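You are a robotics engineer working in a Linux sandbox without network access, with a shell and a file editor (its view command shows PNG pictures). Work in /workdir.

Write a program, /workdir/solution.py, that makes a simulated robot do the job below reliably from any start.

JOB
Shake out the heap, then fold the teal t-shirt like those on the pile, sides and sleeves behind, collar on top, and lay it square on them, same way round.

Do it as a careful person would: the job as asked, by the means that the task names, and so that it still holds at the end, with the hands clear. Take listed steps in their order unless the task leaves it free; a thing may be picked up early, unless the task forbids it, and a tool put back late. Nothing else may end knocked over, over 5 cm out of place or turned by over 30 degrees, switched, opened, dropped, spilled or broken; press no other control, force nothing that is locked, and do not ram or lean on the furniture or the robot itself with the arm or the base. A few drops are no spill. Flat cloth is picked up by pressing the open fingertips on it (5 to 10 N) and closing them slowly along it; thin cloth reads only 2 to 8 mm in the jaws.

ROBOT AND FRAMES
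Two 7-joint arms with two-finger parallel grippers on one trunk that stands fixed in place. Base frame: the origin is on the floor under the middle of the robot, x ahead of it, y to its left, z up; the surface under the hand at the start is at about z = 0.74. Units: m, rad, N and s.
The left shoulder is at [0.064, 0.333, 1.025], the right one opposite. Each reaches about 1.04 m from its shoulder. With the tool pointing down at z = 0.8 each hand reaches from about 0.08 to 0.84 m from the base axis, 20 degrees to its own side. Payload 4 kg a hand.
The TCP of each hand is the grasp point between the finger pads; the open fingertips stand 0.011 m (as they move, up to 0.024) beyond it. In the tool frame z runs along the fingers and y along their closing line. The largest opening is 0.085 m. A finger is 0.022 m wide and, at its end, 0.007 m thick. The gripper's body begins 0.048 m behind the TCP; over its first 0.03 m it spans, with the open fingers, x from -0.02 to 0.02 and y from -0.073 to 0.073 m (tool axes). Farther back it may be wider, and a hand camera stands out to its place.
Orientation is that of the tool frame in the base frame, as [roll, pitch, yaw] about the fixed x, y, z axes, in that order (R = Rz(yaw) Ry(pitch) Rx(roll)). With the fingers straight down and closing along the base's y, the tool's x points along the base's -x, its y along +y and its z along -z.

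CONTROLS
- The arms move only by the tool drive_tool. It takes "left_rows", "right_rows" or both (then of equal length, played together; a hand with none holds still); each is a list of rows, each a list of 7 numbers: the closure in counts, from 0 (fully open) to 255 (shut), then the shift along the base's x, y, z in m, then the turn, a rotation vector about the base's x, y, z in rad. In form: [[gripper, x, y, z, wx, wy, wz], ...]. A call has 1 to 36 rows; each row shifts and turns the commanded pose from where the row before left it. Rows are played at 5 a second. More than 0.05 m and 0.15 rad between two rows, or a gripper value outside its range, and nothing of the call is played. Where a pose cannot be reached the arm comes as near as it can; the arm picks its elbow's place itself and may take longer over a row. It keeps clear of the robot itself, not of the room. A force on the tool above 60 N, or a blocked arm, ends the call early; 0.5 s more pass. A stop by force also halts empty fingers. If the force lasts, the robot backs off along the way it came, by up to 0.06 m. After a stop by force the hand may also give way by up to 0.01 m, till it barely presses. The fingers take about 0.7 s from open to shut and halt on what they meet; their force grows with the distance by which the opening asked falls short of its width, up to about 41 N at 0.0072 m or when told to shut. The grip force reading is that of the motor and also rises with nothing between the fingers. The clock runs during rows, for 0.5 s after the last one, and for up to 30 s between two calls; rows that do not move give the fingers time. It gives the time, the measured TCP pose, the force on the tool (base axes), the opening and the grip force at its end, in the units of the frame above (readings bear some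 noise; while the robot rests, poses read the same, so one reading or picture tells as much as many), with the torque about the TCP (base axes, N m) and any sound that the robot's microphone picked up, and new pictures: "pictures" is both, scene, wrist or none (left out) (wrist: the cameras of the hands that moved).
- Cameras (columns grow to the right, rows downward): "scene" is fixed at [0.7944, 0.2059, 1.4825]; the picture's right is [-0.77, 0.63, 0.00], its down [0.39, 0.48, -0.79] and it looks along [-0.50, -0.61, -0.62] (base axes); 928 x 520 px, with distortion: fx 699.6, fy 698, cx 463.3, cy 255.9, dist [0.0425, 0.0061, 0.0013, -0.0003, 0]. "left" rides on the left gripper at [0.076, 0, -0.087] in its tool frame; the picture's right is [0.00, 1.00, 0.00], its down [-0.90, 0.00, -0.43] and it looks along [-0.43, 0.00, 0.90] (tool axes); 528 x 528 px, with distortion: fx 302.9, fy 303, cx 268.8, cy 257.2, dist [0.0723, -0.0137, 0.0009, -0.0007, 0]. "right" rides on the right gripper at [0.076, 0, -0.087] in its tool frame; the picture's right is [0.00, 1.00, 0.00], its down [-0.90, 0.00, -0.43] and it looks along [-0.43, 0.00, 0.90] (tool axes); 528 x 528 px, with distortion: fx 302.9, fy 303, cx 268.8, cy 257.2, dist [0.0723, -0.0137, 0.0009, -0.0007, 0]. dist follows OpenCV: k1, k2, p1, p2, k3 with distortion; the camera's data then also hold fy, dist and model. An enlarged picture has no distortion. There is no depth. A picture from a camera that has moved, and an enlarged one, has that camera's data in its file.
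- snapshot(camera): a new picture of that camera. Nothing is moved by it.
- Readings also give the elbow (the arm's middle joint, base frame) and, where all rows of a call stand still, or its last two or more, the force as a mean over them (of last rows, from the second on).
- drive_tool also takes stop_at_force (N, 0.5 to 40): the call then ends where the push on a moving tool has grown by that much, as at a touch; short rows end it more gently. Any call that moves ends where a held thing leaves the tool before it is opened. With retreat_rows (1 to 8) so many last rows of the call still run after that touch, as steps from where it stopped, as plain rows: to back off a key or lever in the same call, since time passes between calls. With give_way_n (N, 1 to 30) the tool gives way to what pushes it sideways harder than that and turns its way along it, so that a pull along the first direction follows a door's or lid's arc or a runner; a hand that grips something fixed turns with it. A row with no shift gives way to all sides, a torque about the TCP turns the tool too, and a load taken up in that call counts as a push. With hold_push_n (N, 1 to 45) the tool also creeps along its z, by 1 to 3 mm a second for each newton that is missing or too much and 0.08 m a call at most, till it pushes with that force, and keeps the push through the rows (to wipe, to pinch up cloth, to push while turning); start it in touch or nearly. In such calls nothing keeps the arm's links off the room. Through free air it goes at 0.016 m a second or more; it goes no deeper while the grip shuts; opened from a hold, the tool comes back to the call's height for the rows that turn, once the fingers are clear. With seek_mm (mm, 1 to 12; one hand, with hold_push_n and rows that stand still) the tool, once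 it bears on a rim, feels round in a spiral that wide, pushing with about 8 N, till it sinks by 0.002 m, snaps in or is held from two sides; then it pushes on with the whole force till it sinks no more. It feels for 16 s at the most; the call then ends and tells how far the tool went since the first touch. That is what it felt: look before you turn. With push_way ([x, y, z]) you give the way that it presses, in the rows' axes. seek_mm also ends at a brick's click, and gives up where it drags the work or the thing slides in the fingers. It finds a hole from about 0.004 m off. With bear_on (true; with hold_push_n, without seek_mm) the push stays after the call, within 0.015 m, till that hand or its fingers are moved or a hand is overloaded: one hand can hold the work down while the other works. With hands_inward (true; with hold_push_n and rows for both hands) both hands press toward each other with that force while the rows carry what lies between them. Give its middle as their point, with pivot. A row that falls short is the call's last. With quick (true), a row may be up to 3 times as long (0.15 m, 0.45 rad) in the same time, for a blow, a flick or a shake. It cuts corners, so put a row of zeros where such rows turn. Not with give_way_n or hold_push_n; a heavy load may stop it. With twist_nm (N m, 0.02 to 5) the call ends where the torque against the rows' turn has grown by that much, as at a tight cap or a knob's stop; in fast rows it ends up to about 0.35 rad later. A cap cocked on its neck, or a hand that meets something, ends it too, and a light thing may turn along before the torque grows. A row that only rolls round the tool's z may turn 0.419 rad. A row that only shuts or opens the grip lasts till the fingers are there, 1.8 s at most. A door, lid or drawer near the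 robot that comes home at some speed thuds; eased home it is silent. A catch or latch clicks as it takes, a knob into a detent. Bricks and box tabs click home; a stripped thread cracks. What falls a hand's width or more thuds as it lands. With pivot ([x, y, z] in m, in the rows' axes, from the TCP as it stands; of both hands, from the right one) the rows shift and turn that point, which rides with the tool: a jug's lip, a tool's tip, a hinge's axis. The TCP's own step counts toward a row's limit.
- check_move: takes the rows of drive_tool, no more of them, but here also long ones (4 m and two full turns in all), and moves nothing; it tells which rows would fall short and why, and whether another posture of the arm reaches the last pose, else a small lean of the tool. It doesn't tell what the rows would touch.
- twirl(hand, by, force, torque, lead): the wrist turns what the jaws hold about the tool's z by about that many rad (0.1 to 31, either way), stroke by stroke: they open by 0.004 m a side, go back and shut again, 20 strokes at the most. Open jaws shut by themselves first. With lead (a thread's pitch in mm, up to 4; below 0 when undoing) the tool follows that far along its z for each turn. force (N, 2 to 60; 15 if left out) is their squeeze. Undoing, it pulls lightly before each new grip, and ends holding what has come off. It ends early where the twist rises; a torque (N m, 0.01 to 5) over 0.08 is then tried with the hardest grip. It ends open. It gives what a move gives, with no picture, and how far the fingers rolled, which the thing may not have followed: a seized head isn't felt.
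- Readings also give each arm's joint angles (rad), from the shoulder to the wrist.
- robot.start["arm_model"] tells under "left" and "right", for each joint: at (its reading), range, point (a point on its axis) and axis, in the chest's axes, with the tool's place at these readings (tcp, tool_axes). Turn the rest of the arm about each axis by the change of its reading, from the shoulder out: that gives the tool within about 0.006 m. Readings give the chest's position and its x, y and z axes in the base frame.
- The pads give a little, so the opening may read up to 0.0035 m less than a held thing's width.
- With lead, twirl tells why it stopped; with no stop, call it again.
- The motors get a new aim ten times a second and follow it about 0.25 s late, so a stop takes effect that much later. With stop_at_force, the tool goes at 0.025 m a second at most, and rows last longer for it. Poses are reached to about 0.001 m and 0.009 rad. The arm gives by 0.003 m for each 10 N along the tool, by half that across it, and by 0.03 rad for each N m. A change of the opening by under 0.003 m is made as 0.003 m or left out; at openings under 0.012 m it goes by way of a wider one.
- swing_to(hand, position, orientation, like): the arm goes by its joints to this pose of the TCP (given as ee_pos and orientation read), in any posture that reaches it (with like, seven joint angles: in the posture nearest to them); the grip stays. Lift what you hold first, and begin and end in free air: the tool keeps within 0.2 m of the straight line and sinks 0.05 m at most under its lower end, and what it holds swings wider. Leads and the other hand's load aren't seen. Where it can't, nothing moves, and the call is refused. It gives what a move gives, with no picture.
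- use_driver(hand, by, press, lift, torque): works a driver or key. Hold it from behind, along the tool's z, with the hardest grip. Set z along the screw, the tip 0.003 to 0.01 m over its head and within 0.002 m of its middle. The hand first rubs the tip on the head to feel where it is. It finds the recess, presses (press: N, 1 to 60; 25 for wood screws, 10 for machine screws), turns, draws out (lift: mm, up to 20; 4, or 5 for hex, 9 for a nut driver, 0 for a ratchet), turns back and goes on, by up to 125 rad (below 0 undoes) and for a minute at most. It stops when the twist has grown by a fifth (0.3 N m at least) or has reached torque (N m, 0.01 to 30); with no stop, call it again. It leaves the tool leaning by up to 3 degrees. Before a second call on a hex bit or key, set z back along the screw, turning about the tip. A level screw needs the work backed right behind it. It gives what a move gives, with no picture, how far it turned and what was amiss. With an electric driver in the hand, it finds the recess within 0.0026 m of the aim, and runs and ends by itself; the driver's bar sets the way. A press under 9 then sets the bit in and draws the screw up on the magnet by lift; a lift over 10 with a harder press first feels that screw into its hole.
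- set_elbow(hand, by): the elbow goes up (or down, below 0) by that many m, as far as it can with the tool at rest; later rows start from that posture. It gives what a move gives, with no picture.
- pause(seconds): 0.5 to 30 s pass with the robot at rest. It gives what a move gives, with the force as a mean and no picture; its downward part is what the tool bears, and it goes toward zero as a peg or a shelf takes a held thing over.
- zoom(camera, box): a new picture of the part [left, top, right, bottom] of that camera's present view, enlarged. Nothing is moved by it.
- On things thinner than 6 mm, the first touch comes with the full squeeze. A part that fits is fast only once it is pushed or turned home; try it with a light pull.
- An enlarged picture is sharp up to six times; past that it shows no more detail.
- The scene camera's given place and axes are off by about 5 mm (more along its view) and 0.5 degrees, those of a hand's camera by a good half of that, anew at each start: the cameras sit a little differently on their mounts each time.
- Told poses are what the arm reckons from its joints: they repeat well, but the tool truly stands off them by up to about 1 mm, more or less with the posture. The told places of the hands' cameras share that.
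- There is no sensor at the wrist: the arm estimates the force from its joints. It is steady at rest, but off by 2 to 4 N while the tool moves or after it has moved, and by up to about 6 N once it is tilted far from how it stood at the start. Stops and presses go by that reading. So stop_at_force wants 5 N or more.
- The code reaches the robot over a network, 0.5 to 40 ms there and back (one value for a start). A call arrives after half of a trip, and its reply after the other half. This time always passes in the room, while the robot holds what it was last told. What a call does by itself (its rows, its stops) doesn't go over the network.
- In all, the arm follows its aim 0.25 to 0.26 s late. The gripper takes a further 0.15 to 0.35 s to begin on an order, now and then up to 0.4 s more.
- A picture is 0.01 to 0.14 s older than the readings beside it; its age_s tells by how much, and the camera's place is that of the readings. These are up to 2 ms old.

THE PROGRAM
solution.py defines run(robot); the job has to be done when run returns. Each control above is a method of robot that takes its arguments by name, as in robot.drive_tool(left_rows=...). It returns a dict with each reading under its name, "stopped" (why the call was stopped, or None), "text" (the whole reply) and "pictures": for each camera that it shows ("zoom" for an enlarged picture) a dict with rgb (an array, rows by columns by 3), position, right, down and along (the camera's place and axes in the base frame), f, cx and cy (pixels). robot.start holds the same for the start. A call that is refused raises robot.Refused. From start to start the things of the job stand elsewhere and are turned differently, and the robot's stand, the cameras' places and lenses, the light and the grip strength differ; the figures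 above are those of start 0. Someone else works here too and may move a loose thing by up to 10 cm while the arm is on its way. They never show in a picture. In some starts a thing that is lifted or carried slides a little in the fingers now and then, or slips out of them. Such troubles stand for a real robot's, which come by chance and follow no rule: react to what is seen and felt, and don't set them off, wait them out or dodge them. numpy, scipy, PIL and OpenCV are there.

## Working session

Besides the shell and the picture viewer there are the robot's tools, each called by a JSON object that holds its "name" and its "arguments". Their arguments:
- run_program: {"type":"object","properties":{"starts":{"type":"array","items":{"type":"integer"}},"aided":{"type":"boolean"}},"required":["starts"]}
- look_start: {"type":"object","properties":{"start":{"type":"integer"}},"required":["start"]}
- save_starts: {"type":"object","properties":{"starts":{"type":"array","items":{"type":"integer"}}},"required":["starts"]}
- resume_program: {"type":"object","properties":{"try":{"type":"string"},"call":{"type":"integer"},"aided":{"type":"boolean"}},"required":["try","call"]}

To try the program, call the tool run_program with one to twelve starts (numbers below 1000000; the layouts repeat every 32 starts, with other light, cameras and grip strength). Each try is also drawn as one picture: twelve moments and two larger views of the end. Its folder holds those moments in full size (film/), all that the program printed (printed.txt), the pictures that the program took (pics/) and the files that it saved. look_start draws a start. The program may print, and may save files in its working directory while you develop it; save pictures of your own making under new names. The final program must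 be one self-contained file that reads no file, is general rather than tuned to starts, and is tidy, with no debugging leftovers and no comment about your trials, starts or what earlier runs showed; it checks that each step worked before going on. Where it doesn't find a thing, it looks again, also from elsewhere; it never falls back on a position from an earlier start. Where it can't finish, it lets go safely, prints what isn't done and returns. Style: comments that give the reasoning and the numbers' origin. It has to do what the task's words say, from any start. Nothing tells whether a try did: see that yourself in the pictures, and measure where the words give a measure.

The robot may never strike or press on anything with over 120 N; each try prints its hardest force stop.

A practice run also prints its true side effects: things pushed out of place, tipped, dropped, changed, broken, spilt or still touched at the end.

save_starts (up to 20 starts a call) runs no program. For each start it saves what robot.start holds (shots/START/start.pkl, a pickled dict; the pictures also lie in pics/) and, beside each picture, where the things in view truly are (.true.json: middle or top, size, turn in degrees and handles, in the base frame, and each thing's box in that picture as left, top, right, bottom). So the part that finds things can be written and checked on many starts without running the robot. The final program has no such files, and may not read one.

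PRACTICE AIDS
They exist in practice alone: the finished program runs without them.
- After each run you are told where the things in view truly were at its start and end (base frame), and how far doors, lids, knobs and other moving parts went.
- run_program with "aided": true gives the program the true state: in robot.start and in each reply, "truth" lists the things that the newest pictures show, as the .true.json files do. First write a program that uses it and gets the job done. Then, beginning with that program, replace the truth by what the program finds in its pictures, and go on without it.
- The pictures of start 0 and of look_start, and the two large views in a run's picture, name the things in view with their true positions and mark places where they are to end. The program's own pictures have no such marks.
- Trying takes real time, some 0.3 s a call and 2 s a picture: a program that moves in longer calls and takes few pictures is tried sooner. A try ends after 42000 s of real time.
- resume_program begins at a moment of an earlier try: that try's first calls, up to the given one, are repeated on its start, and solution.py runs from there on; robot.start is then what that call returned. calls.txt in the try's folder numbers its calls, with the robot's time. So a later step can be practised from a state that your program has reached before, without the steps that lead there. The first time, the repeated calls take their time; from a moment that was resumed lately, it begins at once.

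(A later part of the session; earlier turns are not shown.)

```bash
cd /workdir; ls; wc -l fold.py; sed -n 1,330p fold.py
```

```text
__pycache__
dev.py
devrun.py
dry.py
exp1.py
exp2.py
fold.py
logbot.py
pics
runs
shots
sim
solution.py
start0
tools
v
897 fold.py
"""Shake out a heaped t-shirt, fold it like those on the pile and lay it on them.

Opening.  Whatever point of a shirt is held, the cloth that hangs lowest is a hem
corner or a sleeve, and from either of those it is the other one across the
diagonal.  So the hands take the lowest tip in turn; the tip is first trailed onto
the table, where one picture gives its place.  Laid down from the diagonal, the shirt
shows the shoulder above the held hem corner, and from that side it hangs flat.

Folding.  Cloth that is lifted along a line falls into a fold on that line.  The
shirt is lifted by the cross fold, which puts the hem behind, and then by one side
fold, which puts that side and sleeve behind.  The other side goes under as the shirt
is lowered onto the pile in a zigzag.

Lengths are in m and angles in degrees.  A garment's own axes are x towards its collar
and y to the left of that, seen from above.
"""
import cv2
import numpy as np
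from scipy.optimize import least_squares
from scipy.spatial.transform import Rotation

HANDS = ('left', 'right')
OTHER = {'left': 'right', 'right': 'left'}
TABLE = 0.74
PILE_TOP = TABLE + 0.044        # a board of 0.006 and two shirts of 0.019 each

# The arm's links, from its model.  Poses are planned for the fingertips, where the
# cloth leaves the hand; they stand 0.011 to 0.024 beyond the TCP.
UPPER_ARM, FOREARM, WRIST_TO_TCP, TCP_TO_TIP = 0.42, 0.314, 0.309, 0.022
WIDE = 0.085
MOST_ROWS = 11                  # short calls, so that a lost grip is noticed soon
EMPTY = 0.0008                  # shut jaws read 0, one layer of jersey 0.0012


def mirrored(half):
    half = np.array(half, float)
    return np.vstack([half, half[::-1] * [1, -1]])


# Outlines measured in pictures from above, with the middle of the print as origin.
HEM, SEAM, COLLAR = -0.37, 0.23, 0.252
CROSS_FOLD, SIDE_FOLD = -0.113, 0.137
SHOULDER = (0.202, 0.222)
NECK = [(0.235, 0.085), (COLLAR, 0.072), (0.238, 0.04)]
SLEEVE_TIP = (0.10, 0.347)
SLEEVE = [(0.015, SEAM), (-0.012, 0.255), SLEEVE_TIP]
SHIRT = mirrored([(HEM, SEAM), *SLEEVE, SHOULDER, *NECK])
HALVED = mirrored([(CROSS_FOLD, SEAM), *SLEEVE, SHOULDER, *NECK])
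FOLDED = mirrored([(-0.109, 0.138), (0.216, 0.138), (0.228, 0.085), (0.242, 0.072), (0.23, 0.04)])
PRINT_AREA = 0.013              # its yellow part, in square metres
DIAGONAL = 0.74                 # from a hem corner to the far sleeve
TIP_INSET = 0.03
PINCH_WIDTH = 0.05
FOLD_PINCH_WIDTH = 0.05
PUSH = 9
OVERLAY = 0.05
INWARD = 0.9
HALVED_TURN = -20


class Setback(Exception):
    """A step did not work; the shirt has to be put down and looked at afresh."""


def heading(angle):
    return np.array([np.cos(np.radians(angle)), np.sin(np.radians(angle))])


def bearing(vector):
    return np.degrees(np.arctan2(vector[1], vector[0]))


def wrapped(angle):
    return (angle + 180) % 360 - 180


def placed(pose, points):
    """Points in a garment's own axes, for the garment at pose (x, y, angle)."""
    c, s = heading(pose[2])
    return np.asarray(points, float) @ [[c, s], [-s, c]] + pose[:2]


def own(pose, points):
    """The inverse of placed."""
    c, s = heading(pose[2])
    return (np.asarray(points, float) - pose[:2]) @ [[c, -s], [s, c]]


# ------------------------------------------------------------------------ vision

CELL = 0.0025
ORIGIN = np.array([0.1, -0.85])
GRID = np.stack(np.meshgrid(np.arange(400), np.arange(600), indexing='ij'), -1) * CELL + ORIGIN


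def project(picture, points):
    """The pixels of base frame points."""
    p = points - np.asarray(picture['position'])
    depth = p @ picture['along']
    x, y = (p @ picture[axis] / np.maximum(depth, 1e-3) for axis in ('right', 'down'))
    x, y = np.clip(x, -1.6, 1.6), np.clip(y, -1.6, 1.6)     # the lens model ends there
    k1, k2, p1, p2, k3 = picture.get('dist', np.zeros(5))
    r2 = x * x + y * y
    gain = 1 + r2 * (k1 + r2 * (k2 + r2 * k3))
    u = (x * gain + 2 * p1 * x * y + p2 * (r2 + 2 * x * x)) * picture['f'] + picture['cx']
    v = (y * gain + 2 * p2 * x * y + p1 * (r2 + 2 * y * y)) * picture.get('fy', picture['f']) + picture['cy']
    return u.astype(np.float32), v.astype(np.float32)


def disc(radius):
    return cv2.getStructuringElement(cv2.MORPH_ELLIPSE, (2 * round(radius / CELL) + 1,) * 2)


def area_of(outline, margin=0.0):
    """The cells that an outline covers, grown or shrunk by a margin."""
    cells = np.zeros(GRID.shape[:2], np.uint8)
    corners = (np.asarray(outline) - ORIGIN)[:, ::-1] / CELL
    cv2.fillPoly(cells, [np.round(corners).astype(np.int32)], 1)
    return (cv2.dilate if margin > 0 else cv2.erode)(cells, disc(abs(margin))) > 0


def blobs(cells, least):
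    """The connected parts of at least that area, the largest first."""
    count, labels, stats, _ = cv2.connectedComponentsWithStats(cells.astype(np.uint8))
    sizes = stats[:, cv2.CC_STAT_AREA] * CELL ** 2
    return [labels == i for i in sorted(range(1, count), key=lambda i: -sizes[i]) if sizes[i] >= least]


def sample(image, points):
    """Values of a map at points between its cells."""
    at = np.clip((np.asarray(points) - ORIGIN) / CELL, 0, np.array(image.shape) - 1.001)
    i, j = at.astype(int).T
    a, b = (at % 1).T
    return ((image[i, j] * (1 - b) + image[i, j + 1] * b) * (1 - a)
            + (image[i + 1, j] * (1 - b) + image[i + 1, j + 1] * b) * a)


def along_edges(outline, step=0.008):
    return np.vstack([np.linspace(a, b, max(1, round(np.linalg.norm(b - a) / step)), endpoint=False)
                      for a, b in zip(outline, np.roll(outline, -1, 0))])


class Photo:
    """A picture from an open hand, with what is needed to leave the robot out of it."""

    def __init__(self, picture, other_arm):
        self.picture = picture
        self.eye = np.asarray(picture['position'])
        self.other_arm = other_arm      # as balls: (middle, radius)
        rgb = cv2.GaussianBlur(np.asarray(picture['rgb'], np.float32), (0, 0), 0.8) + 1
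        v, u = np.indices(rgb.shape[:2])
        u, v = (u - picture['cx']) / picture['f'], (v - picture['cy']) / picture['f']
        # The open fingers reach into the picture's lower corners, the palm into its bottom.
        clear = ~((v > 0.11) & (abs(u) > 0.31) | (v > 0.55))
        self.clear = clear.astype(np.uint8)
        # Table and walls are near grey, so they give the colour cast.
        grey = clear & (rgb.min(2) > 0.62 * rgb.max(2)) & (rgb.min(2) > 60)
        cast = np.median(rgb[grey], 0) if grey.sum() > 2000 else np.ones(3)
        self.rgb = rgb / (cast / cast.mean()).astype(np.float32)


class TopView:
    """The photos merged into a map of the level plane at one height."""

    def __init__(self, photos, height):
        plane = np.dstack([GRID, np.full(GRID.shape[:2], height)])
        best = np.zeros(GRID.shape[:2])
        self.rgb = np.ones(plane.shape, np.float32)
        for photo in photos:
            u, v = project(photo.picture, plane)
            ray = plane - photo.eye
            ray /= np.linalg.norm(ray, axis=2, keepdims=True)
            # The steepest view counts, since it shifts raised cloth the least.
            steep = -ray[..., 2] * cv2.remap(photo.clear, u, v, cv2.INTER_NEAREST)
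            for middle, radius in photo.other_arm:
                offset = middle - photo.eye
                steep[ray @ offset > np.sqrt(max(offset @ offset - radius ** 2, 0))] = 0
            seen = cv2.remap(photo.rgb, u, v, cv2.INTER_LINEAR, borderMode=cv2.BORDER_REPLICATE)
            self.rgb[steep > best] = seen[steep > best]
            best = np.maximum(best, steep)
        self.known = best > 0.5
        red, green, blue = self.rgb.transpose(2, 0, 1)
        # Red over the other two is 0.45 to 0.7 in the teal cloth, over 0.85 elsewhere.
        teal = self.known & (red < 0.39 * (green + blue)) & (green + blue > 2 * red + 16)
        teal = cv2.morphologyEx(teal.astype(np.uint8), cv2.MORPH_OPEN, disc(CELL)) > 0
        # Yellow with cloth round it is the print; the white parts of that are holes to fill.
        yellow = self.known & (blue < 0.66 * green) & (red > green) & (red > 60)
        self.print = np.zeros_like(teal)
        for blob in blobs(yellow, 0.0004):
            rim = (cv2.dilate(blob.astype(np.uint8), disc(0.015)) > 0) & ~blob & self.known
            if teal[rim].mean() > 0.3:
                self.print |= blob
        cloth = cv2.morphologyEx((teal | self.print).astype(np.uint8), cv2.MORPH_CLOSE, disc(0.005))
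        contours, _ = cv2.findContours(cloth, cv2.RETR_EXTERNAL, cv2.CHAIN_APPROX_SIMPLE)
        self.cloth = (cv2.drawContours(cloth, contours, -1, 1, -1) > 0) & self.known

    def hide(self, cells):
        self.known = self.known & ~cells
        self.cloth = self.cloth & ~cells
        self.print = self.print & ~cells
        return self

    def fit(self, outline, guesses):
        """The pose that lays an outline on the cloth's edges, and the share of it that agrees."""
        bare = cv2.dilate((self.known & ~self.cloth).astype(np.uint8), disc(CELL)) > 0
        edge = self.cloth & bare
        gap = cv2.distanceTransform((~edge).astype(np.uint8), cv2.DIST_L2, 5) * CELL
        known = cv2.erode(self.known.astype(np.uint8), disc(0.005)).astype(np.float32)
        points = along_edges(outline)

        def agreement(pose, within):
            at = placed(pose, points)
            seen = sample(known, at)
            # Points that can't be seen count a little against a pose.
            return (seen * np.clip(1.5 - sample(gap, at) / within, 0, 1)).sum() / (seen.sum() + 15)

        pose = np.array(max(guesses, key=lambda guess: agreement(np.array(guess), 0.02)), float)
        for scale in (0.015, 0.004):
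            seen = points[sample(known, placed(pose, points)) > 0.5]
            if len(seen) > 10:
                pose = least_squares(lambda p: sample(gap, placed(p, seen)), pose, loss='cauchy', f_scale=scale,
                                     x_scale=[0.01, 0.01, 3], diff_step=None, max_nfev=40).x
        return pose, agreement(pose, 0.008)

    def search(self, outline):
        """For each turn of an outline, the place where it covers the most cloth and the least table."""
        coarse = 4
        votes = np.where(self.cloth, 1, -1).astype(np.float32) * self.known
        votes = cv2.resize(votes, None, fx=1 / coarse, fy=1 / coarse, interpolation=cv2.INTER_AREA)
        reach = int(np.linalg.norm(outline, axis=1).max() / (coarse * CELL)) + 1
        found = []
        for angle in range(-180, 180, 5):
            stencil = np.zeros((2 * reach + 1,) * 2, np.float32)
            corners = placed(np.array([0, 0, angle]), outline)[:, ::-1] / (coarse * CELL) + reach
            cv2.fillPoly(stencil, [np.round(corners).astype(np.int32)], 1)
            score = cv2.filter2D(votes, -1, stencil, borderType=cv2.BORDER_CONSTANT)
            cell = np.array(np.unravel_index(score.argmax(), score.shape))
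            found.append((score.max(), [*(ORIGIN + (cell * coarse + (coarse - 1) / 2) * CELL), angle]))
        found.sort(key=lambda entry: -entry[0])
        return [pose for score, pose in found if score >= 0.9 * found[0][0]] or [found[0][1]]

    def prints(self):
        """The middles of the prints that show nearly whole."""
        joined = cv2.morphologyEx(self.print.astype(np.uint8), cv2.MORPH_CLOSE, disc(0.005))
        return [GRID[blob].mean(0) for blob in blobs(joined, 0.8 * PRINT_AREA)]

    def clearance(self):
        """How far each cell lies from bare table."""
        return cv2.distanceTransform((self.cloth | ~self.known).astype(np.uint8), cv2.DIST_L2, 5) * CELL

    def covered(self, outline):
        """The share of the visible cells inside an outline that show cloth."""
        inside = area_of(outline, -0.008) & self.known
        return self.cloth[inside].sum() / max(inside.sum(), 1)


def find_pile(photos):
    """The pose of the pile's top shirt, or None."""
    view = TopView(photos, PILE_TOP)
    fits = [view.fit(FOLDED, [(*middle, angle) for angle in range(-180, 180, 4)]) for middle in view.prints()]
    pose, agreement = max(fits, key=lambda fit: fit[1], default=(None, 0))
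    return pose if agreement > 0.55 else None


def find_wall(photo, pile):
    """The y of the wall on the right: the longest straight step in colour that runs along x."""
    view = TopView([photo], TABLE)
    view.hide(cv2.dilate(view.cloth.astype(np.uint8), disc(0.03)) > 0)
    colour = cv2.GaussianBlur(np.log(view.rgb), (0, 0), 1)
    usable = cv2.erode(view.known.astype(np.uint8), disc(0.015)) > 0
    usable &= (abs(GRID[..., 0] - pile[0] - 0.25) < 0.3) & (abs(GRID[..., 1] - pile[1] + 0.7) < 0.17)
    # Shadows change the brightness gradually and leave the tint, so the tint weighs more.
    step = np.roll(colour, 2, 1) - np.roll(colour, -2, 1)
    step = np.dstack([step.mean(2), 4 * (step[..., 0] - step[..., 2])]) * usable[..., None]
    strength = np.linalg.norm(step.sum(0), axis=1) / (usable.sum(0) + 30)
    return GRID[0, strength.argmax(), 1] if strength.max() > 0.04 else None


# ------------------------------------------------------------------------ motion

def spot(xy, z, yaw, tilt=0.0):
    """A waypoint: the fingertips' place, the camera's side, and the outward tilt that is wanted."""
    return np.array([xy[0], xy[1], z, yaw, tilt], float)


class Arms:
    """Moves the hands along waypoints and watches what they hold."""

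    def __init__(self, robot):
        self.robot = robot
        self.state = dict(robot.start)
        chest = np.array(self.state['chest position'])
        self.shoulder = {hand: chest + self.state['arm_model'][hand]['point'][1] for hand in HANDS}
        self.opening = dict.fromkeys(HANDS, WIDE)
        self.holding = set()
        self.at = {}

    def call(self, name, **arguments):
        try:
            reply = getattr(self.robot, name)(**arguments)
        except self.robot.Refused as refusal:
            reply = dict(self.robot.pause(seconds=0.5), stopped=f'refused: {refusal}')
        self.state.update(reply)
        return reply

    def tcp(self, hand):
        return np.array(self.state[hand + '_ee_pos']), Rotation.from_euler('xyz', self.state[hand + '_orientation'])

    def tip(self, hand):
        position, turn = self.tcp(hand)
        return position + turn.apply([0, 0, TCP_TO_TIP])

    def outward(self, hand, xy):
        return bearing(np.asarray(xy) - self.shoulder[hand][:2])

    def facing(self, hand, xy, z, tilt=0.0):
        """A waypoint with the camera on the far side, where the wrist is in the middle of its range."""
        return spot(xy, z, self.outward(hand, xy), tilt)

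    def pose(self, hand, point):
        """The TCP pose for a waypoint.  The tool tilts in the arm's plane, as little as the joints allow."""
        offset = point[:3] - self.shoulder[hand]
        tilt = np.radians(np.arange(-25, 95, 0.25))
        out = np.hypot(*offset[:2]) - (WRIST_TO_TCP + TCP_TO_TIP) * np.sin(tilt)
        up = offset[2] + (WRIST_TO_TCP + TCP_TO_TIP) * np.cos(tilt)
        span = np.hypot(out, up)
        forearm = np.arctan2(out, up) + np.arccos(
            np.clip((span ** 2 + FOREARM ** 2 - UPPER_ARM ** 2) / (2 * span * FOREARM), -1, 1))
        # The elbow allows spans from 0.24 to 0.73 and the wrist bends by 2.04 rad; keep some reserve.
        beyond = (np.maximum(span - 0.70, 0) + np.maximum(0.26 - span, 0)
```

```bash
cd /workdir; sed -n 330,640p fold.py
```

```text
        beyond = (np.maximum(span - 0.70, 0) + np.maximum(0.26 - span, 0)
                  + 0.2 * np.maximum(np.pi - tilt - forearm - 1.92, 0))
        tilt = tilt[np.argmin(100 * beyond + abs(tilt - np.radians(point[4])))]
        axis = np.append(heading(bearing(offset) - 90), 0)
        turn = Rotation.from_rotvec(axis * tilt) * Rotation.from_euler('xz', [180, point[3]], degrees=True)
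        return point[:3] - turn.apply([0, 0, TCP_TO_TIP]), turn

    def row(self, hand, shift=(0, 0, 0), turn=(0, 0, 0)):
        return [float(value) for value in (255 * max(1 - self.opening[hand] / WIDE, 0), *shift, *turn)]

    def drive(self, rows, **options):
        return self.call('drive_tool', **{hand + '_rows': rows[hand] for hand in rows}, **options)

    def check_hold(self):
        lost = {hand for hand in self.holding if self.state[hand + '_width'] < EMPTY}
        self.holding -= lost
        if lost:
            raise Setback('no cloth in the %s hand' % ' and '.join(sorted(lost)))

    def move(self, paths, speed=0.25):
        """Take each hand through its waypoints; the hands reach their nth waypoints together."""
        track = {hand: [self.at[hand]] for hand in paths}
        for leg in range(max(map(len, paths.values()))):
            ends = {hand: (track[hand][-1], path[min(leg, len(path) - 1)]) for hand, path in paths.items()}
            length = max(np.linalg.norm((b - a)[:3]) for a, b in ends.values())
            for count in range(int(length / (0.2 * speed) + 1), 80):
                points = {hand: np.linspace(a, b, count + 1) for hand, (a, b) in ends.items()}
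                turns = [Rotation.concatenate([self.pose(hand, p)[1] for p in points[hand]]) for hand in paths]
                if max((turn[1:] * turn[:-1].inv()).magnitude().max() for turn in turns) < 0.28:
                    break
            for hand in paths:
                track[hand] += list(points[hand][1:])
        done, last, stops = 0, len(track[hand]) - 1, 0
        while done < last:
            upto = done + int(np.ceil((last - done) / np.ceil((last - done) / MOST_ROWS)))
            rows = {}
            for hand in paths:
                poses = [self.tcp(hand)] + [self.pose(hand, p) for p in track[hand][done + 1:upto + 1]]
                rows[hand] = [self.row(hand, q - p, (s * r.inv()).as_rotvec())
                              for (p, r), (q, s) in zip(poses, poses[1:])]
            steps = np.vstack(list(rows.values()))
            quick = (np.linalg.norm(steps[:, 1:4], axis=1).max() > 0.0499
                     or np.linalg.norm(steps[:, 4:], axis=1).max() > 0.1499)
            stopped = self.drive(rows, quick=bool(quick))['stopped']
            misses = [sum(np.linalg.norm(track[hand][i][:3] - self.tip(hand)) for hand in paths)
                      for i in range(done + 1, upto + 1)]
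            # A row that can't be reached also ends a call, without counting as a stop.
            stopped = stopped or misses[-1] > 0.03 and 'a hand fell short of its aim'
            done = done + 1 + int(np.argmin(misses)) if stopped else upto
            stops += bool(stopped)
            for hand in paths:
                self.at[hand] = np.append(self.tip(hand), track[hand][done][3:]) if stopped else track[hand][done]
            self.check_hold()
            if stopped and (stops > 3 or 'force' in stopped or 'block' in stopped):
                raise Setback(stopped)

    def still(self, hands, rows=1, **options):
        """Work the fingers or press, with no shift of the hands' own."""
        return self.drive({hand: [self.row(hand)] * rows for hand in hands}, **options)['stopped']

    def open(self, hands, opening=WIDE):
        self.opening.update(dict.fromkeys(hands, opening))
        self.holding -= set(hands)
        self.still(hands)

    def shut(self, hands):
        """Shut the fingers and check that they hold cloth."""
        self.opening.update(dict.fromkeys(hands, 0))
        for _ in range(3):
            # Rows that stand still would wait long for cloth to stop giving; these rise by a hair.
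            self.drive({hand: [self.row(hand, (0, 0, 0.0003))] * 4 for hand in hands})
            if max(self.state[hand + '_width'] for hand in hands) < 0.011:
                break
        self.holding |= set(hands)
        self.check_hold()

    def pinch(self, targets, opening, unsure=0.0):
        """Pick up flat cloth: press the open fingertips on it at the targets and close them along it.

        Where something may stand higher than the targets, by unsure, the hands feel their way down.
        """
        self.opening.update(dict.fromkeys(targets, opening))
        paths = {}
        for hand, point in targets.items():
            # The fingertips draw back as they open, and tilted ones touch with an edge first.
            slant = np.linalg.norm(self.pose(hand, point)[1].apply([0, 0, 1])[:2])
            gap = 0.0105 - 0.013 * (opening / WIDE) ** 2 + 0.011 * slant + unsure
            paths[hand] = [point + [0, 0, gap + height, 0, 0] for height in (0.08, 0.04, 0.012, 0)]
        self.move(paths, 0.4)
        if unsure:
            count = int(unsure / 0.03) + 1
            self.drive({hand: [self.row(hand, (0, 0, -unsure / count))] * count for hand in targets}, stop_at_force=7)
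        press = dict(hold_push_n=PUSH, push_way=[0, 0, -1])
        for _ in range(8):
            self.still(targets, 4, **press)
            if min(self.state[hand + '_contact_force'][2] for hand in targets) < PUSH - 3.5:
                continue
            self.opening.update({hand: min(0.013, self.opening[hand]) for hand in targets})
            if not self.still(targets, 1, **press):
                break
            # Fingers that stick and slip read as a dropped thing; press again from where they stand.
            self.opening.update({hand: max(self.state[hand + '_width'], 0.013) for hand in targets})
        else:
            raise Setback('the fingers found nothing to press on')
        for hand in targets:
            self.at[hand] = np.append(self.tip(hand), self.at[hand][3:])
        self.shut(targets)

    def release(self, hands):
        """Open only a little, so that the fingers don't push the cloth about, and rise."""
        self.open(hands, 0.035)
        self.move({hand: [self.at[hand] + [0, 0, 0.1, 0, 0]] for hand in hands})

    def shake(self, hands):
        stroke = np.array([0, 0, 0.1, 0, 0])
        self.move({hand: [self.at[hand] - stroke, self.at[hand]] * 2 + [self.at[hand]] * 2 for hand in hands}, 0.55)

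    def photo(self, hand, picture=None):
        other = OTHER[hand]
        tcp, turn = self.tcp(other)
        joints = [self.shoulder[other], np.array(self.state[other + '_elbow']),
                  tcp - turn.apply([0, 0, WRIST_TO_TCP]), tcp - turn.apply([0, 0, 0.02])]
        balls = [(point, 0.06) for a, b in zip(joints, joints[1:]) for point in np.linspace(a, b, 10)]
        balls += [(tcp + turn.apply(place), 0.05) for place in ([0.08, 0, -0.11], [0, 0.04, -0.06], [0, -0.04, -0.06])]
        return Photo(picture or self.call('snapshot', camera=hand)['pictures'][hand], balls)

    def swing(self, hand, point, inward=0.0):
        """Go by the joints into the working posture: elbow up, or turned inward by so many rad.

        Rows let the elbow drift, by 0.1 sideways when the hand makes half a turn.
        """
        position, turn = self.pose(hand, point)
        self.call('swing_to', hand=hand, position=position.tolist(), orientation=turn.as_euler('xyz').tolist(),
                  like=[inward, 0.3, inward, 1.2, 0, 1.2, 0])
        self.at[hand] = np.append(self.tip(hand), point[3:])

    def unpark(self, points):
        """From the start posture, which has the cameras on the near side, to the working one."""
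        rows = {}
        for hand, y in zip(HANDS, (0.15, -0.26)):
            # Half a turn swings the camera past the hand's right, so first get clear of the wall.
            shift = (np.array([0.45, y, 1.15]) - self.tcp(hand)[0]) / 8
            rows[hand] = [self.row(hand, shift)] * 8
        self.drive(rows, quick=True)
        for hand, point in points.items():
            self.swing(hand, point)


# ----------------------------------------------------------------------- the job

class Job:
    def __init__(self, robot):
        self.arms = Arms(robot)
        self.photos = []
        self.pile = None        # pose of the print on the pile's top shirt
        self.wall = None        # y of the wall
        self.right = None       # y where the working strip ends on the wall's side
        self.near = None        # x where it ends on the robot's side

    # -- looking

    def lookouts(self):
        """Both cameras 0.65 m above the table, one over the pile and one over the strip beside it."""
        left, right = (0.2, -0.25) if self.right is None else (self.pile[1], self.right + 0.26)
        return {'left': spot((0.5, left), 1.25, 0, 15), 'right': spot((0.53, right), 1.25, 0, 12)}

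    def look(self):
        arms = self.arms
        arms.opening.update(dict.fromkeys(HANDS, WIDE))
        paths = {}
        for hand, lookout in self.lookouts().items():
            # Outward first: rising close to the shoulder would throw the elbow round.
            paths[hand] = [spot(lookout, min(arms.at[hand][2] + 0.15, lookout[2]), 0, 5)]
        arms.move(paths, 0.45)
        for hand, lookout in self.lookouts().items():
            arms.swing(hand, lookout)
        self.take_photos()

    def take_photos(self):
        self.photos = [self.arms.photo(hand) for hand in HANDS]

    def update_pile(self):
        """Follow the pile if it has been moved; where the shirt hides it, it is taken to have stayed."""
        pile = find_pile(self.photos)
        if pile is not None and (self.pile is None or np.linalg.norm((pile - self.pile)[:2]) < 0.13):
            self.pile = pile

    def survey(self):
        """Find the pile and the wall, which bound the strip of table that is free to work on."""
        arms = self.arms
        arms.unpark(self.lookouts())
        for xy in (None, (0.42, 0.05), (0.42, 0.35), (0.62, 0.2)):
            if xy:
                arms.move({'left': [spot(xy, 1.2, 0, 15)]}, 0.4)
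            self.take_photos()
            self.update_pile()
            if self.pile is not None:
                break
        else:
            raise LookupError('the pile of folded shirts was not found')
        wall = find_wall(self.photos[1], self.pile)
        # If it isn't seen, allow no more room than the shirt needs.
        self.wall = self.pile[1] - 0.66 if wall is None else wall
        # Farther from the pile than 0.70 the left arm could not help.
        self.right = max(self.wall, self.pile[1] - 0.70)
        # The pile stands at the table's edge, and the hands come no nearer than 0.26.
        self.near = max(0.26, self.pile[0] - 0.17)

    def pile_area(self, margin):
        """The pile with its board and the shirt below, which stand out by up to 0.015."""
        return area_of(placed(self.pile, mirrored([(-0.12, 0.153), (0.27, 0.153)])), margin)

    def by_pile(self, xy, margin):
        return sample(self.pile_area(margin), [xy])[0] > 0.5

    def shirt_view(self, photos, height=TABLE + 0.004):
        """The map without the pile, which has the shirt's colour, and with the shirt as its only cloth."""
        view = TopView(photos, height).hide(self.pile_area(0.015))
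        # Seen at a slant, the pile's top also hides or mimics cloth beside it.
        corners = np.c_[placed(self.pile, mirrored([(-0.12, 0.15), (0.26, 0.15)])), np.full(4, PILE_TOP)]
        for photo in photos:
            stretch = (photo.eye[2] - height) / (photo.eye[2] - PILE_TOP)
            view.hide(area_of((photo.eye + (corners - photo.eye) * stretch)[:, :2], 0.005))
        parts = blobs(view.cloth, 0.004)
        if not parts:
            raise Setback('the shirt is not in view')
        view.hide(view.cloth & ~parts[0])
        return view

    def pinchable(self, view, margin):
        """The points of cloth, that far from its edge, where the open fingers have room and table under them."""
        room = ~self.pile_area(0.03) & (GRID[..., 1] > self.wall + 0.085) & (GRID[..., 0] > self.near + 0.01)
        points = GRID[view.cloth & room & (view.clearance() > margin)]
        if not len(points):
            raise Setback('no part of the shirt can be pinched')
        return points

    def nearest(self, view, xy, margin):
        points = self.pinchable(view, margin)
        return points[np.linalg.norm(points - xy, axis=1).argmin()]

    # -- taking hold

    def pinch(self, targets, opening=PINCH_WIDTH):
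        """Near the pile a finger might come down on its edge."""
        near_pile = any(self.by_pile(point[:2], 0.06) for point in targets.values())
        self.arms.pinch(targets, opening, PILE_TOP - TABLE if near_pile else 0)

    def take_extreme(self, hand, direction, watch):
        """Pinch the tip of cloth that reaches farthest in a direction.  After a miss, look again."""
        arms = self.arms
        for tries_left in (2, 1, 0):
            arms.opening[hand] = WIDE
            if np.linalg.norm(arms.at[hand] - watch) > 0.01:
                arms.move({hand: [watch]}, 0.4)
            view = self.shirt_view([arms.photo(hand)], TABLE + 0.008)
            points = GRID[cv2.morphologyEx(view.cloth.astype(np.uint8), cv2.MORPH_OPEN, disc(0.005)) > 0]
            tip = points[np.argmax(points @ direction)]
            # Half-way round a small arc about the tip lies the middle of the cloth behind it.
            inset = TIP_INSET + 0.008 * (2 - tries_left)
            arc = points[abs(np.linalg.norm(points - tip, axis=1) - inset) < CELL]
            inward = arc.mean(0) - tip if len(arc) else -direction
            xy = self.nearest(view, tip + inset * heading(bearing(inward)), 0)
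            if OTHER[hand] in arms.holding and np.linalg.norm(xy - arms.at[OTHER[hand]][:2]) < 0.17:
                raise Setback('the tip lies too close to the hand that holds the shirt')
            try:
                return self.pinch({hand: arms.facing(hand, xy, TABLE)})
            except Setback:
                if not tries_left:
                    raise

    def waiting(self):
        """Where each hand is out of the other's way."""
        return {'left': [spot((0.5, self.pile[1] + 0.08), 1.15, -30, 15)],
                'right': [spot((0.68, self.right + 0.11), 1.15, 0, 15)]}

    def grasp(self):
        """The right hand takes the shirt, however it lies."""
        arms = self.arms

        def thickest(view):
            # The open hand is 0.073 wide on either side.
            depth = view.clearance() * view.cloth * np.where(GRID[..., 1] < self.wall + 0.11, 1e-3, 1)
            return np.maximum(GRID[depth > 0.9 * depth.max()].mean(0), [0.3, self.wall + 0.11])

        view = self.shirt_view(self.photos, TABLE + 0.06)
        if view.cloth.sum() * CELL ** 2 < 0.08:
            # Look again from close by, since the heap may have been moved meanwhile.
            arms.move({**self.waiting(), 'right': [arms.facing('right', thickest(view), 1.02, 20)]}, 0.4)
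            xy = thickest(self.shirt_view([arms.photo('right')], TABLE + 0.06))
            # So small a heap stands about 0.14 high: shut the fingers in its top layers.
            arms.move({'right': [arms.facing('right', xy, TABLE + height) for height in (0.18, 0.08)]}, 0.3)
            try:
                return arms.shut(['right'])
            except Setback:
                self.look()
        # A shirt that lies loose is taken by the part that stands out most, so that one corner hangs lowest.
        view = self.shirt_view(self.photos)
        points, middle = self.pinchable(view, 0.01), GRID[view.cloth].mean(0)
        reach = np.linalg.norm(points - arms.shoulder['right'][:2], axis=1)
        xy = points[np.argmax(np.linalg.norm(points - middle, axis=1) - 3 * np.maximum(reach - 0.85, 0))]
        watch = arms.facing('right', np.maximum(xy - [0.05, 0], [0.42, self.wall + 0.12]), 1.05, 15)
        arms.move({**self.waiting(), 'right': [watch]}, 0.4)
        self.take_extreme('right', heading(bearing(xy - middle)), watch)

    # -- shaking out

    def trail(self, holder, depth):
        """Shake the shirt, which hangs by about depth, and trail it onto the table; the other hand takes
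        the tip that hung lowest.  Tells whether the two hands now hold the ends of a diagonal."""
        arms, taker = self.arms, OTHER[holder]
```

```bash
cd /workdir; sed -n 640,1000p fold.py; cat solution.py; cat devrun.py
```

```text
        arms, taker = self.arms, OTHER[holder]
        # Each arm draws away from the robot and off to its own side, which leaves the tip free.
        x, y, angle = {'left': (0.48, 0.33, 28), 'right': (0.55, 0.45, -44)}[holder]
        start, way = np.array([x, self.right + y]), heading(angle)
        top = np.array([0.56, self.right + 0.45])
        arms.opening[taker] = WIDE
        arms.move({taker: self.waiting()[taker],
                   holder: [arms.facing(holder, (arms.at[holder][:2] + top) / 2, 1.15, 20)]})
        arms.move({holder: [arms.facing(holder, top, TABLE + DIAGONAL + 0.07)]}, 0.35)
        arms.shake([holder])
        # Friction holds trailing cloth in a catenary, so the hand goes sideways farther than down.
        path = [arms.facing(holder, start + distance * way, TABLE + depth - drop)
                for distance, drop in ((0, 0), (0.22, 0.11), (0.45, 0.29))]
        watch = arms.facing(taker, start + 0.04 * way, 1.05, 20)
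        arms.move({holder: path, taker: [arms.at[taker]] * 2 + [watch]})
        self.take_extreme(taker, -way, watch)
        # Only the whole diagonal touches down early enough to lie this far behind the hand.
        behind = np.linalg.norm((arms.at[holder] - arms.at[taker])[:2])
        print(f'tip {behind:.3f} behind')
        return depth == DIAGONAL and behind > 0.345

    def span(self):
        return self.arms.at['left'][:3] - self.arms.at['right'][:3]

    def carry(self, line, speed=0.25):
        """Move the held line; each entry gives the right hand's xy, the bearing of the left hand from
        it, and the height.  Both hands turn with the line, and their distance stays."""
        arms, span = self.arms, self.span()
        paths = {hand: [] for hand in HANDS}
        for xy, angle, height in line:
            for hand, distance in zip(HANDS, (np.linalg.norm(span), 0)):
                at = xy + distance * heading(angle)
                z = max(TABLE + height, PILE_TOP + 0.02 if self.by_pile(at, 0.04) else 0)
                paths[hand].append(spot(at, z, arms.at[hand][3] + wrapped(angle - bearing(span))))
        arms.move(paths, speed)

    def lay(self, span, depth, y, end):
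        """Lift the shirt by both hands, span apart, so that it hangs by depth, shake it and draw it flat
        onto the table.  The right hand goes along y and ends at x = end, with the shirt behind it."""
        arms = self.arms
        # Cloth doesn't slide, so the draw must be as long as the hang and the bend where it lands.
        shoulder = arms.shoulder['left']
        reach = shoulder[0] + np.sqrt(1.03 ** 2 - (y + span - shoulder[1]) ** 2 - (TABLE + depth - shoulder[2]) ** 2)
        far = min(end + depth + 0.04, reach)
        paths = {}
        for hand, offset in zip(HANDS, (span, 0)):
            top = spot((min(far, 0.82), y + offset), TABLE + depth + 0.12, -10)
            paths[hand] = [arms.at[hand] * 0.7 + top * 0.3 + [0, 0, 0.05, 0, 0], top]
        arms.move(paths, 0.35)
        arms.shake(HANDS)
        self.carry([((far, y), 90, depth + 0.02)])
        self.carry([((far + share * (end - far), y), 90, height)
                    for share, height in ((0.3, 0.77 * depth), (0.73, 0.33 * depth), (1, 0.05))])

    def lay_flat(self):
        """From a hem corner in the left hand and that side's sleeve in the right: 0.45 apart, 0.65 deep."""
        self.lay(max(np.linalg.norm(self.span()), 0.44), 0.65, self.right + 0.14, self.near)
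        self.arms.release(HANDS)

    def take_sleeve(self):
        """The shirt lies doubled on its diagonal.  Leave the right hand with a sleeve, and tell whether
        the left hand holds the hem corner of that side."""
        arms = self.arms
        ends = {hand: arms.at[hand][:2] for hand in HANDS}
        arms.release(['right'])
        arms.opening['right'] = WIDE
        watch = spot((ends['right'][0] + 0.27, self.right + 0.36), 1.15, 0, 20)
        arms.move({'right': [spot((0.5, self.right + 0.2), 1.0, 0), watch]}, 0.4)
        # Only the part with the collar and the free sleeve shows its true outline.
        view = self.shirt_view([arms.photo('right')]).hide(GRID[..., 0] < ends['right'][0] + 0.15)
        fits = []
        for hand, side in zip(HANDS, (1, -1)):
            # If this hand had the hem corner, the shirt's axis lies 39 degrees off the draw.
            guesses = [(*(ends[hand] + (dx, dy) - placed((0, 0, -side * angle), (HEM, side * SEAM))), -side * angle)
                       for angle in range(24, 58, 5) for dx in np.arange(-0.12, 0.05, 0.02)
                       for dy in np.arange(-0.08, 0.09, 0.02)]
            pose, agreement = view.fit(SHIRT, guesses)
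            fits.append((agreement * (abs(pose[2] + side * 39) < 18), side))
        agreement, side = max(fits)
        print('sleeve fits', np.round(fits, 2).tolist())
        paired = agreement > 0.4 and side == 1
        if not paired:
            arms.release(['left'])
            arms.move({'left': self.waiting()['left']}, 0.4)
        if agreement > 0.4:
            self.take_extreme('right', heading(45 * side), watch)
        else:
            # A second part was caught with the first tip; the later tip is the cleaner one.
            self.take_extreme('right', heading(-115), spot((0.45, self.right + 0.2), 1.05, 0))
        return paired

    def shake_out(self):
        """From a hold of the right hand to the shirt lying spread, with its collar to the right."""
        # From a point near the collar it hangs by 0.58; the trail allows for 0.1 more or less.
        holder, depth = 'right', 0.58
        for _ in range(5):
            if self.trail(holder, depth):
                # The trailed cloth has 0.08 or more of slack.  Doubled on the diagonal it hangs by 0.46.
                span = min(np.linalg.norm(self.span()) + 0.06, 0.64)
                self.lay(span, 0.46, self.right + 0.105, max(self.near + 0.02, self.pile[0] - 0.11))
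                if self.take_sleeve():
                    return self.lay_flat()
                holder = 'right'
            else:
                self.arms.open([holder])
                holder = OTHER[holder]
            depth = DIAGONAL
        raise Setback('no corner of the shirt was caught')

    def side_holds(self, view, pose, side):
        """Where to pinch the hem corner and the sleeve of one side of the spread shirt, if they show."""
        wanted = placed(pose, [(HEM + 0.025, side * (SEAM - 0.025)), (SLEEVE_TIP[0] - 0.005, side * 0.315)])
        # Where the hem lies on the pile it can't be seen, and the outline has to do.
        on_pile = GRID[area_of(placed(pose, SHIRT), -0.025) & area_of(placed(self.pile, FOLDED), -0.03)]
        points = np.vstack([self.pinchable(view, 0.017), on_pile])
        holds = [points[np.linalg.norm(points - xy, axis=1).argmin()] for xy in wanted]
        if np.linalg.norm(holds[0] - wanted[0]) < 0.08 and np.linalg.norm(holds[1] - wanted[1]) < 0.1:
            return {hand: self.arms.facing(hand, xy, PILE_TOP if self.by_pile(xy, 0) else TABLE)
                    for hand, xy in zip(HANDS, holds)}

    # -- folding

    def fold_across(self, view, pose):
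        """Lift the shirt by both side seams on the cross fold and draw it down with the collar half on top."""
        arms = self.arms
        middle = placed(pose, (CROSS_FOLD, 0))
        targets = {}
        for hand, side in zip(HANDS, (1, -1)):
            line = middle + side * np.outer(np.arange(0.12, 0.27, CELL), heading(pose[2] + 90))
            cloth = np.flatnonzero(sample(view.cloth, line) > 0.5)
            if not len(cloth):
                raise Setback('a side seam is not where the outline has it')
            xy = line[cloth[-1]] - side * 0.025 * heading(pose[2] + 90)
            # The fingers close across the fold, unless the hand has to tilt: then they must close level.
            near = np.linalg.norm(xy - arms.shoulder[hand][:2]) < 0.68
            targets[hand] = spot(xy, TABLE, pose[2] + 90) if near else arms.facing(hand, xy, TABLE)
        # The turn that follows would carry the right elbow to the wall.
        arms.swing('right', spot(targets['right'][:2] + [0.05, -0.05], 1.0, targets['right'][3]), INWARD)
        self.pinch(targets)
        # The collar ends turned to the right, which brings the right side fold within both hands' reach.
        way, angle, length = heading(HALVED_TURN), HALVED_TURN + 90, COLLAR - CROSS_FOLD
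        span = np.linalg.norm(self.span())
        end = np.array([max(self.near + 0.03, 0.31), self.right + 0.265])
        start = np.array([0.74, self.right + 0.105])
        pivot = start + span * heading(angle)
        turning = [(pivot - span * heading(a), a, length + 0.06) for a in (25, 48, angle)]
        self.carry([(arms.at['right'][:2] + [0.03, 0], bearing(self.span()), 0.2)] + turning)
        self.carry([(start, angle, length)])
        # Once the hem touches, the hands go sideways farther than down, to draw it out flat underneath.
        self.carry([(start + share * (end - start), angle, height)
                    for share, height in ((0.22, 0.26), (0.6, 0.17), (0.95, 0.045), (1, 0.02))])
        arms.release(HANDS)

    def fold_onto_pile(self, view, pose):
        """Lift the halved shirt by its right side fold and lower it onto the pile in a zigzag."""
        arms = self.arms
        # The second hand still has the hem under it, which would hang askew otherwise.
        holds = {'left': CROSS_FOLD + 0.022, 'right': CROSS_FOLD + 0.22}
        self.pinch({hand: spot(placed(pose, (x, -SIDE_FOLD)), TABLE + 0.003, pose[2]) for hand, x in holds.items()},
                   FOLD_PINCH_WIDTH)

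        def follow(frames):
            # High up the right hand has to tilt; the left tilts with it to keep its camera clear.
            arms.move({hand: [spot(placed(frame, (x, y)), z, frame[2], min(60 * (z - PILE_TOP), 14) * (hand == 'left'))
                              for frame, y, z in frames] for hand, x in holds.items()})

        # Half of the gathered cloth stands above the fingertips; the rest of the width hangs below them.
        pleat = FOLD_PINCH_WIDTH / 2
        hang = SIDE_FOLD + SLEEVE_TIP[1] - pleat
        top = PILE_TOP + 0.006
        pile = self.pile + np.append(heading(self.pile[2]) * (-0.109 - CROSS_FOLD - 0.003), 0)
        between = (pose + pile) / 2 + [0.05, 0, 0]
        landing = 2 * SIDE_FOLD - SLEEVE_TIP[1] + 0.01
        # Peel it off the table in an arc, until it hangs free.
        follow([(pose, -SIDE_FOLD + 0.02, TABLE + 0.15), (pose + [0.05, 0, 0], -0.02, TABLE + 0.33),
                (between, landing, top + hang + 0.04), (pile, landing, top + hang + 0.04)])
        arms.call('pause', seconds=0.5)
        # The far side lands first and is laid out past the left fold; coming back rolls that fold into place.
        follow([(pile, landing, top + hang - 0.02), (pile, 0.06, top + hang - 0.11),
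                (pile, SIDE_FOLD + OVERLAY, top + 0.235)])
        follow([(pile, 0.07, top + 0.18), (pile, -SIDE_FOLD + pleat + 0.03, top + 0.06),
                (pile, -SIDE_FOLD + pleat, top + 0.02)])
        arms.release(HANDS)

    # -- the whole

    def step(self):
        """Look at the shirt and do what its state calls for.  Tells whether it now lies on the pile."""
        self.update_pile()
        view = self.shirt_view(self.photos)
        prints = view.prints()
        if prints:
            pose, agreement = view.fit(HALVED, [(*prints[0], angle) for angle in range(-180, 180, 4)])
            hem_shows = view.covered(placed(pose, mirrored([(CROSS_FOLD - 0.1, 0.2), (CROSS_FOLD - 0.03, 0.2)])))
            print(f'halved at {pose.round(3)}, outline {agreement:.2f}, hem {hem_shows:.2f}, print {np.round(prints, 3)}')
            if agreement > 0.4 and hem_shows < 0.3 and abs(pose[2] - HALVED_TURN) < 25:
                self.fold_onto_pile(view, pose)
                return True
        pose, agreement = view.fit(SHIRT, view.search(SHIRT))
        pose[2] = wrapped(pose[2])
        body = view.covered(placed(pose, mirrored([(HEM, SEAM), SHOULDER])))
        print(f'shirt at {pose.round(3)}, outline {agreement:.2f}, body {body:.2f}, print {np.round(prints, 3)}')
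        holds = None
        if abs(pose[2] + 80) < 30 and body > 0.8:
            near, far = (self.side_holds(view, pose, side) for side in (-1, 1))
            face_up = view.print.sum() * CELL ** 2 > 0.2 * PRINT_AREA
            sleeve = view.covered(placed(pose, np.array([*SLEEVE, SHOULDER]) * [1, -1]))
            print(f'face up {face_up}, near sleeve {sleeve:.2f}, near {bool(near)}, far {bool(far)}')
            if prints and body > 0.85 and sleeve > 0.4:
                self.fold_across(view, np.append(prints[0], pose[2]))
                return False
            # Laid again from its near side the shirt keeps its face up, from the far side it turns over.
            holds = (near or far) if face_up else far
        if holds:
            self.pinch(holds)
            self.lay_flat()
        else:
            self.grasp()
            self.shake_out()
        return False

    def let_go(self):
        """Put down what is still held, in the middle of the strip."""
        arms = self.arms
        if len(arms.holding) == 2:
            arms.open(['right'])
        for hand in sorted(arms.holding):
            try:
                arms.opening[OTHER[hand]] = WIDE
                arms.move({OTHER[hand]: self.waiting()[OTHER[hand]]}, 0.4)
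                arms.move({hand: [arms.facing(hand, (0.6, self.right + 0.33), TABLE + height) for height in (0.5, 0.2)]})
            except Setback:
                pass
            arms.open([hand])

    def run(self):
        self.survey()
        for _ in range(MOST_STEPS):
            try:
                finished = self.step()
                self.look()
                if finished:
                    return
            except Setback as setback:
                print('setback:', setback)
                self.let_go()
                self.look()
        print('not done: the shirt could not be folded onto the pile')


MOST_STEPS = 7


def run(robot):
    try:
        Job(robot).run()
    except (LookupError, Setback) as reason:
        print('not done:', reason)
import sys; sys.path.insert(0,'/workdir')
import devrun, logbot
V={0:(.05,.05),1:(.07,.05),2:(.05,.015),10:(.07,.05),11:(.05,.05),16:(.07,.015),18:(.05,.03),19:(.07,.03),20:(.05,.05),27:(.07,.05),29:(.05,.03),31:(.07,.03)}
def run(robot):
    v=V[logbot.start_number()%32]
    devrun.run(robot,11000,FOLD_PINCH_WIDTH=v[0],OVERLAY=v[1])
"""development only: run fold.py with logging and inspection pictures"""
import sys; sys.path.insert(0,'/workdir')
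import numpy as np, traceback, shutil
import fold, logbot
from logbot import log
fold.print=log
def zoom(job,xyz,half=.26):
    pic=job.arms.robot.start['pictures']['scene']; P=np.array(xyz)+half*np.array([[1,1,0],[1,-1,0],[-1,1,0],[-1,-1,0]])*.8
    u,v=fold.project(pic,P); H,W=pic['rgb'].shape[:2]
    box=[int(max(u.min(),0)),int(max(v.min(),0)),int(min(u.max(),W)),int(min(v.max(),H))]
    if box[2]-box[0]>30 and box[3]-box[1]>30:
        try: job.arms.robot.zoom(camera='scene',box=box)
        except job.arms.robot.Refused: pass
def inspect(job):
    a=job.arms; p=job.pile; m=fold.placed(p,(.06,0)); zoom(job,[*m,.8])
    a.move({'left':[fold.spot(m+[-.03,0],1.08,0,15)],'right':[a.facing('right',m+[0,-.42],.98,0)]},.4); a.photo('left')
    a.move({'right':[fold.spot(m+[0,-.33],.92,-90,0)]},.4); a.photo('right')
    a.move({'left':[fold.spot(m+[.27,0],.97,0,0)]},.4); a.photo('left')
    a.move({'left':[fold.spot(m+[0.05,.3],1.0,90,0)]},.4); a.photo('left')
def run(robot,limit,**const):
    shutil.copy('/workdir/fold.py','fold_used.txt'); log('variant',const)
    for k,v in const.items(): assert hasattr(fold,k); setattr(fold,k,v)
    R=logbot.Logged(robot,limit); job=fold.Job(R)
    try:
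        job.run(); R.limit+=600; inspect(job)
    except (Exception,logbot.Abort): log(traceback.format_exc()); print('failed')
```

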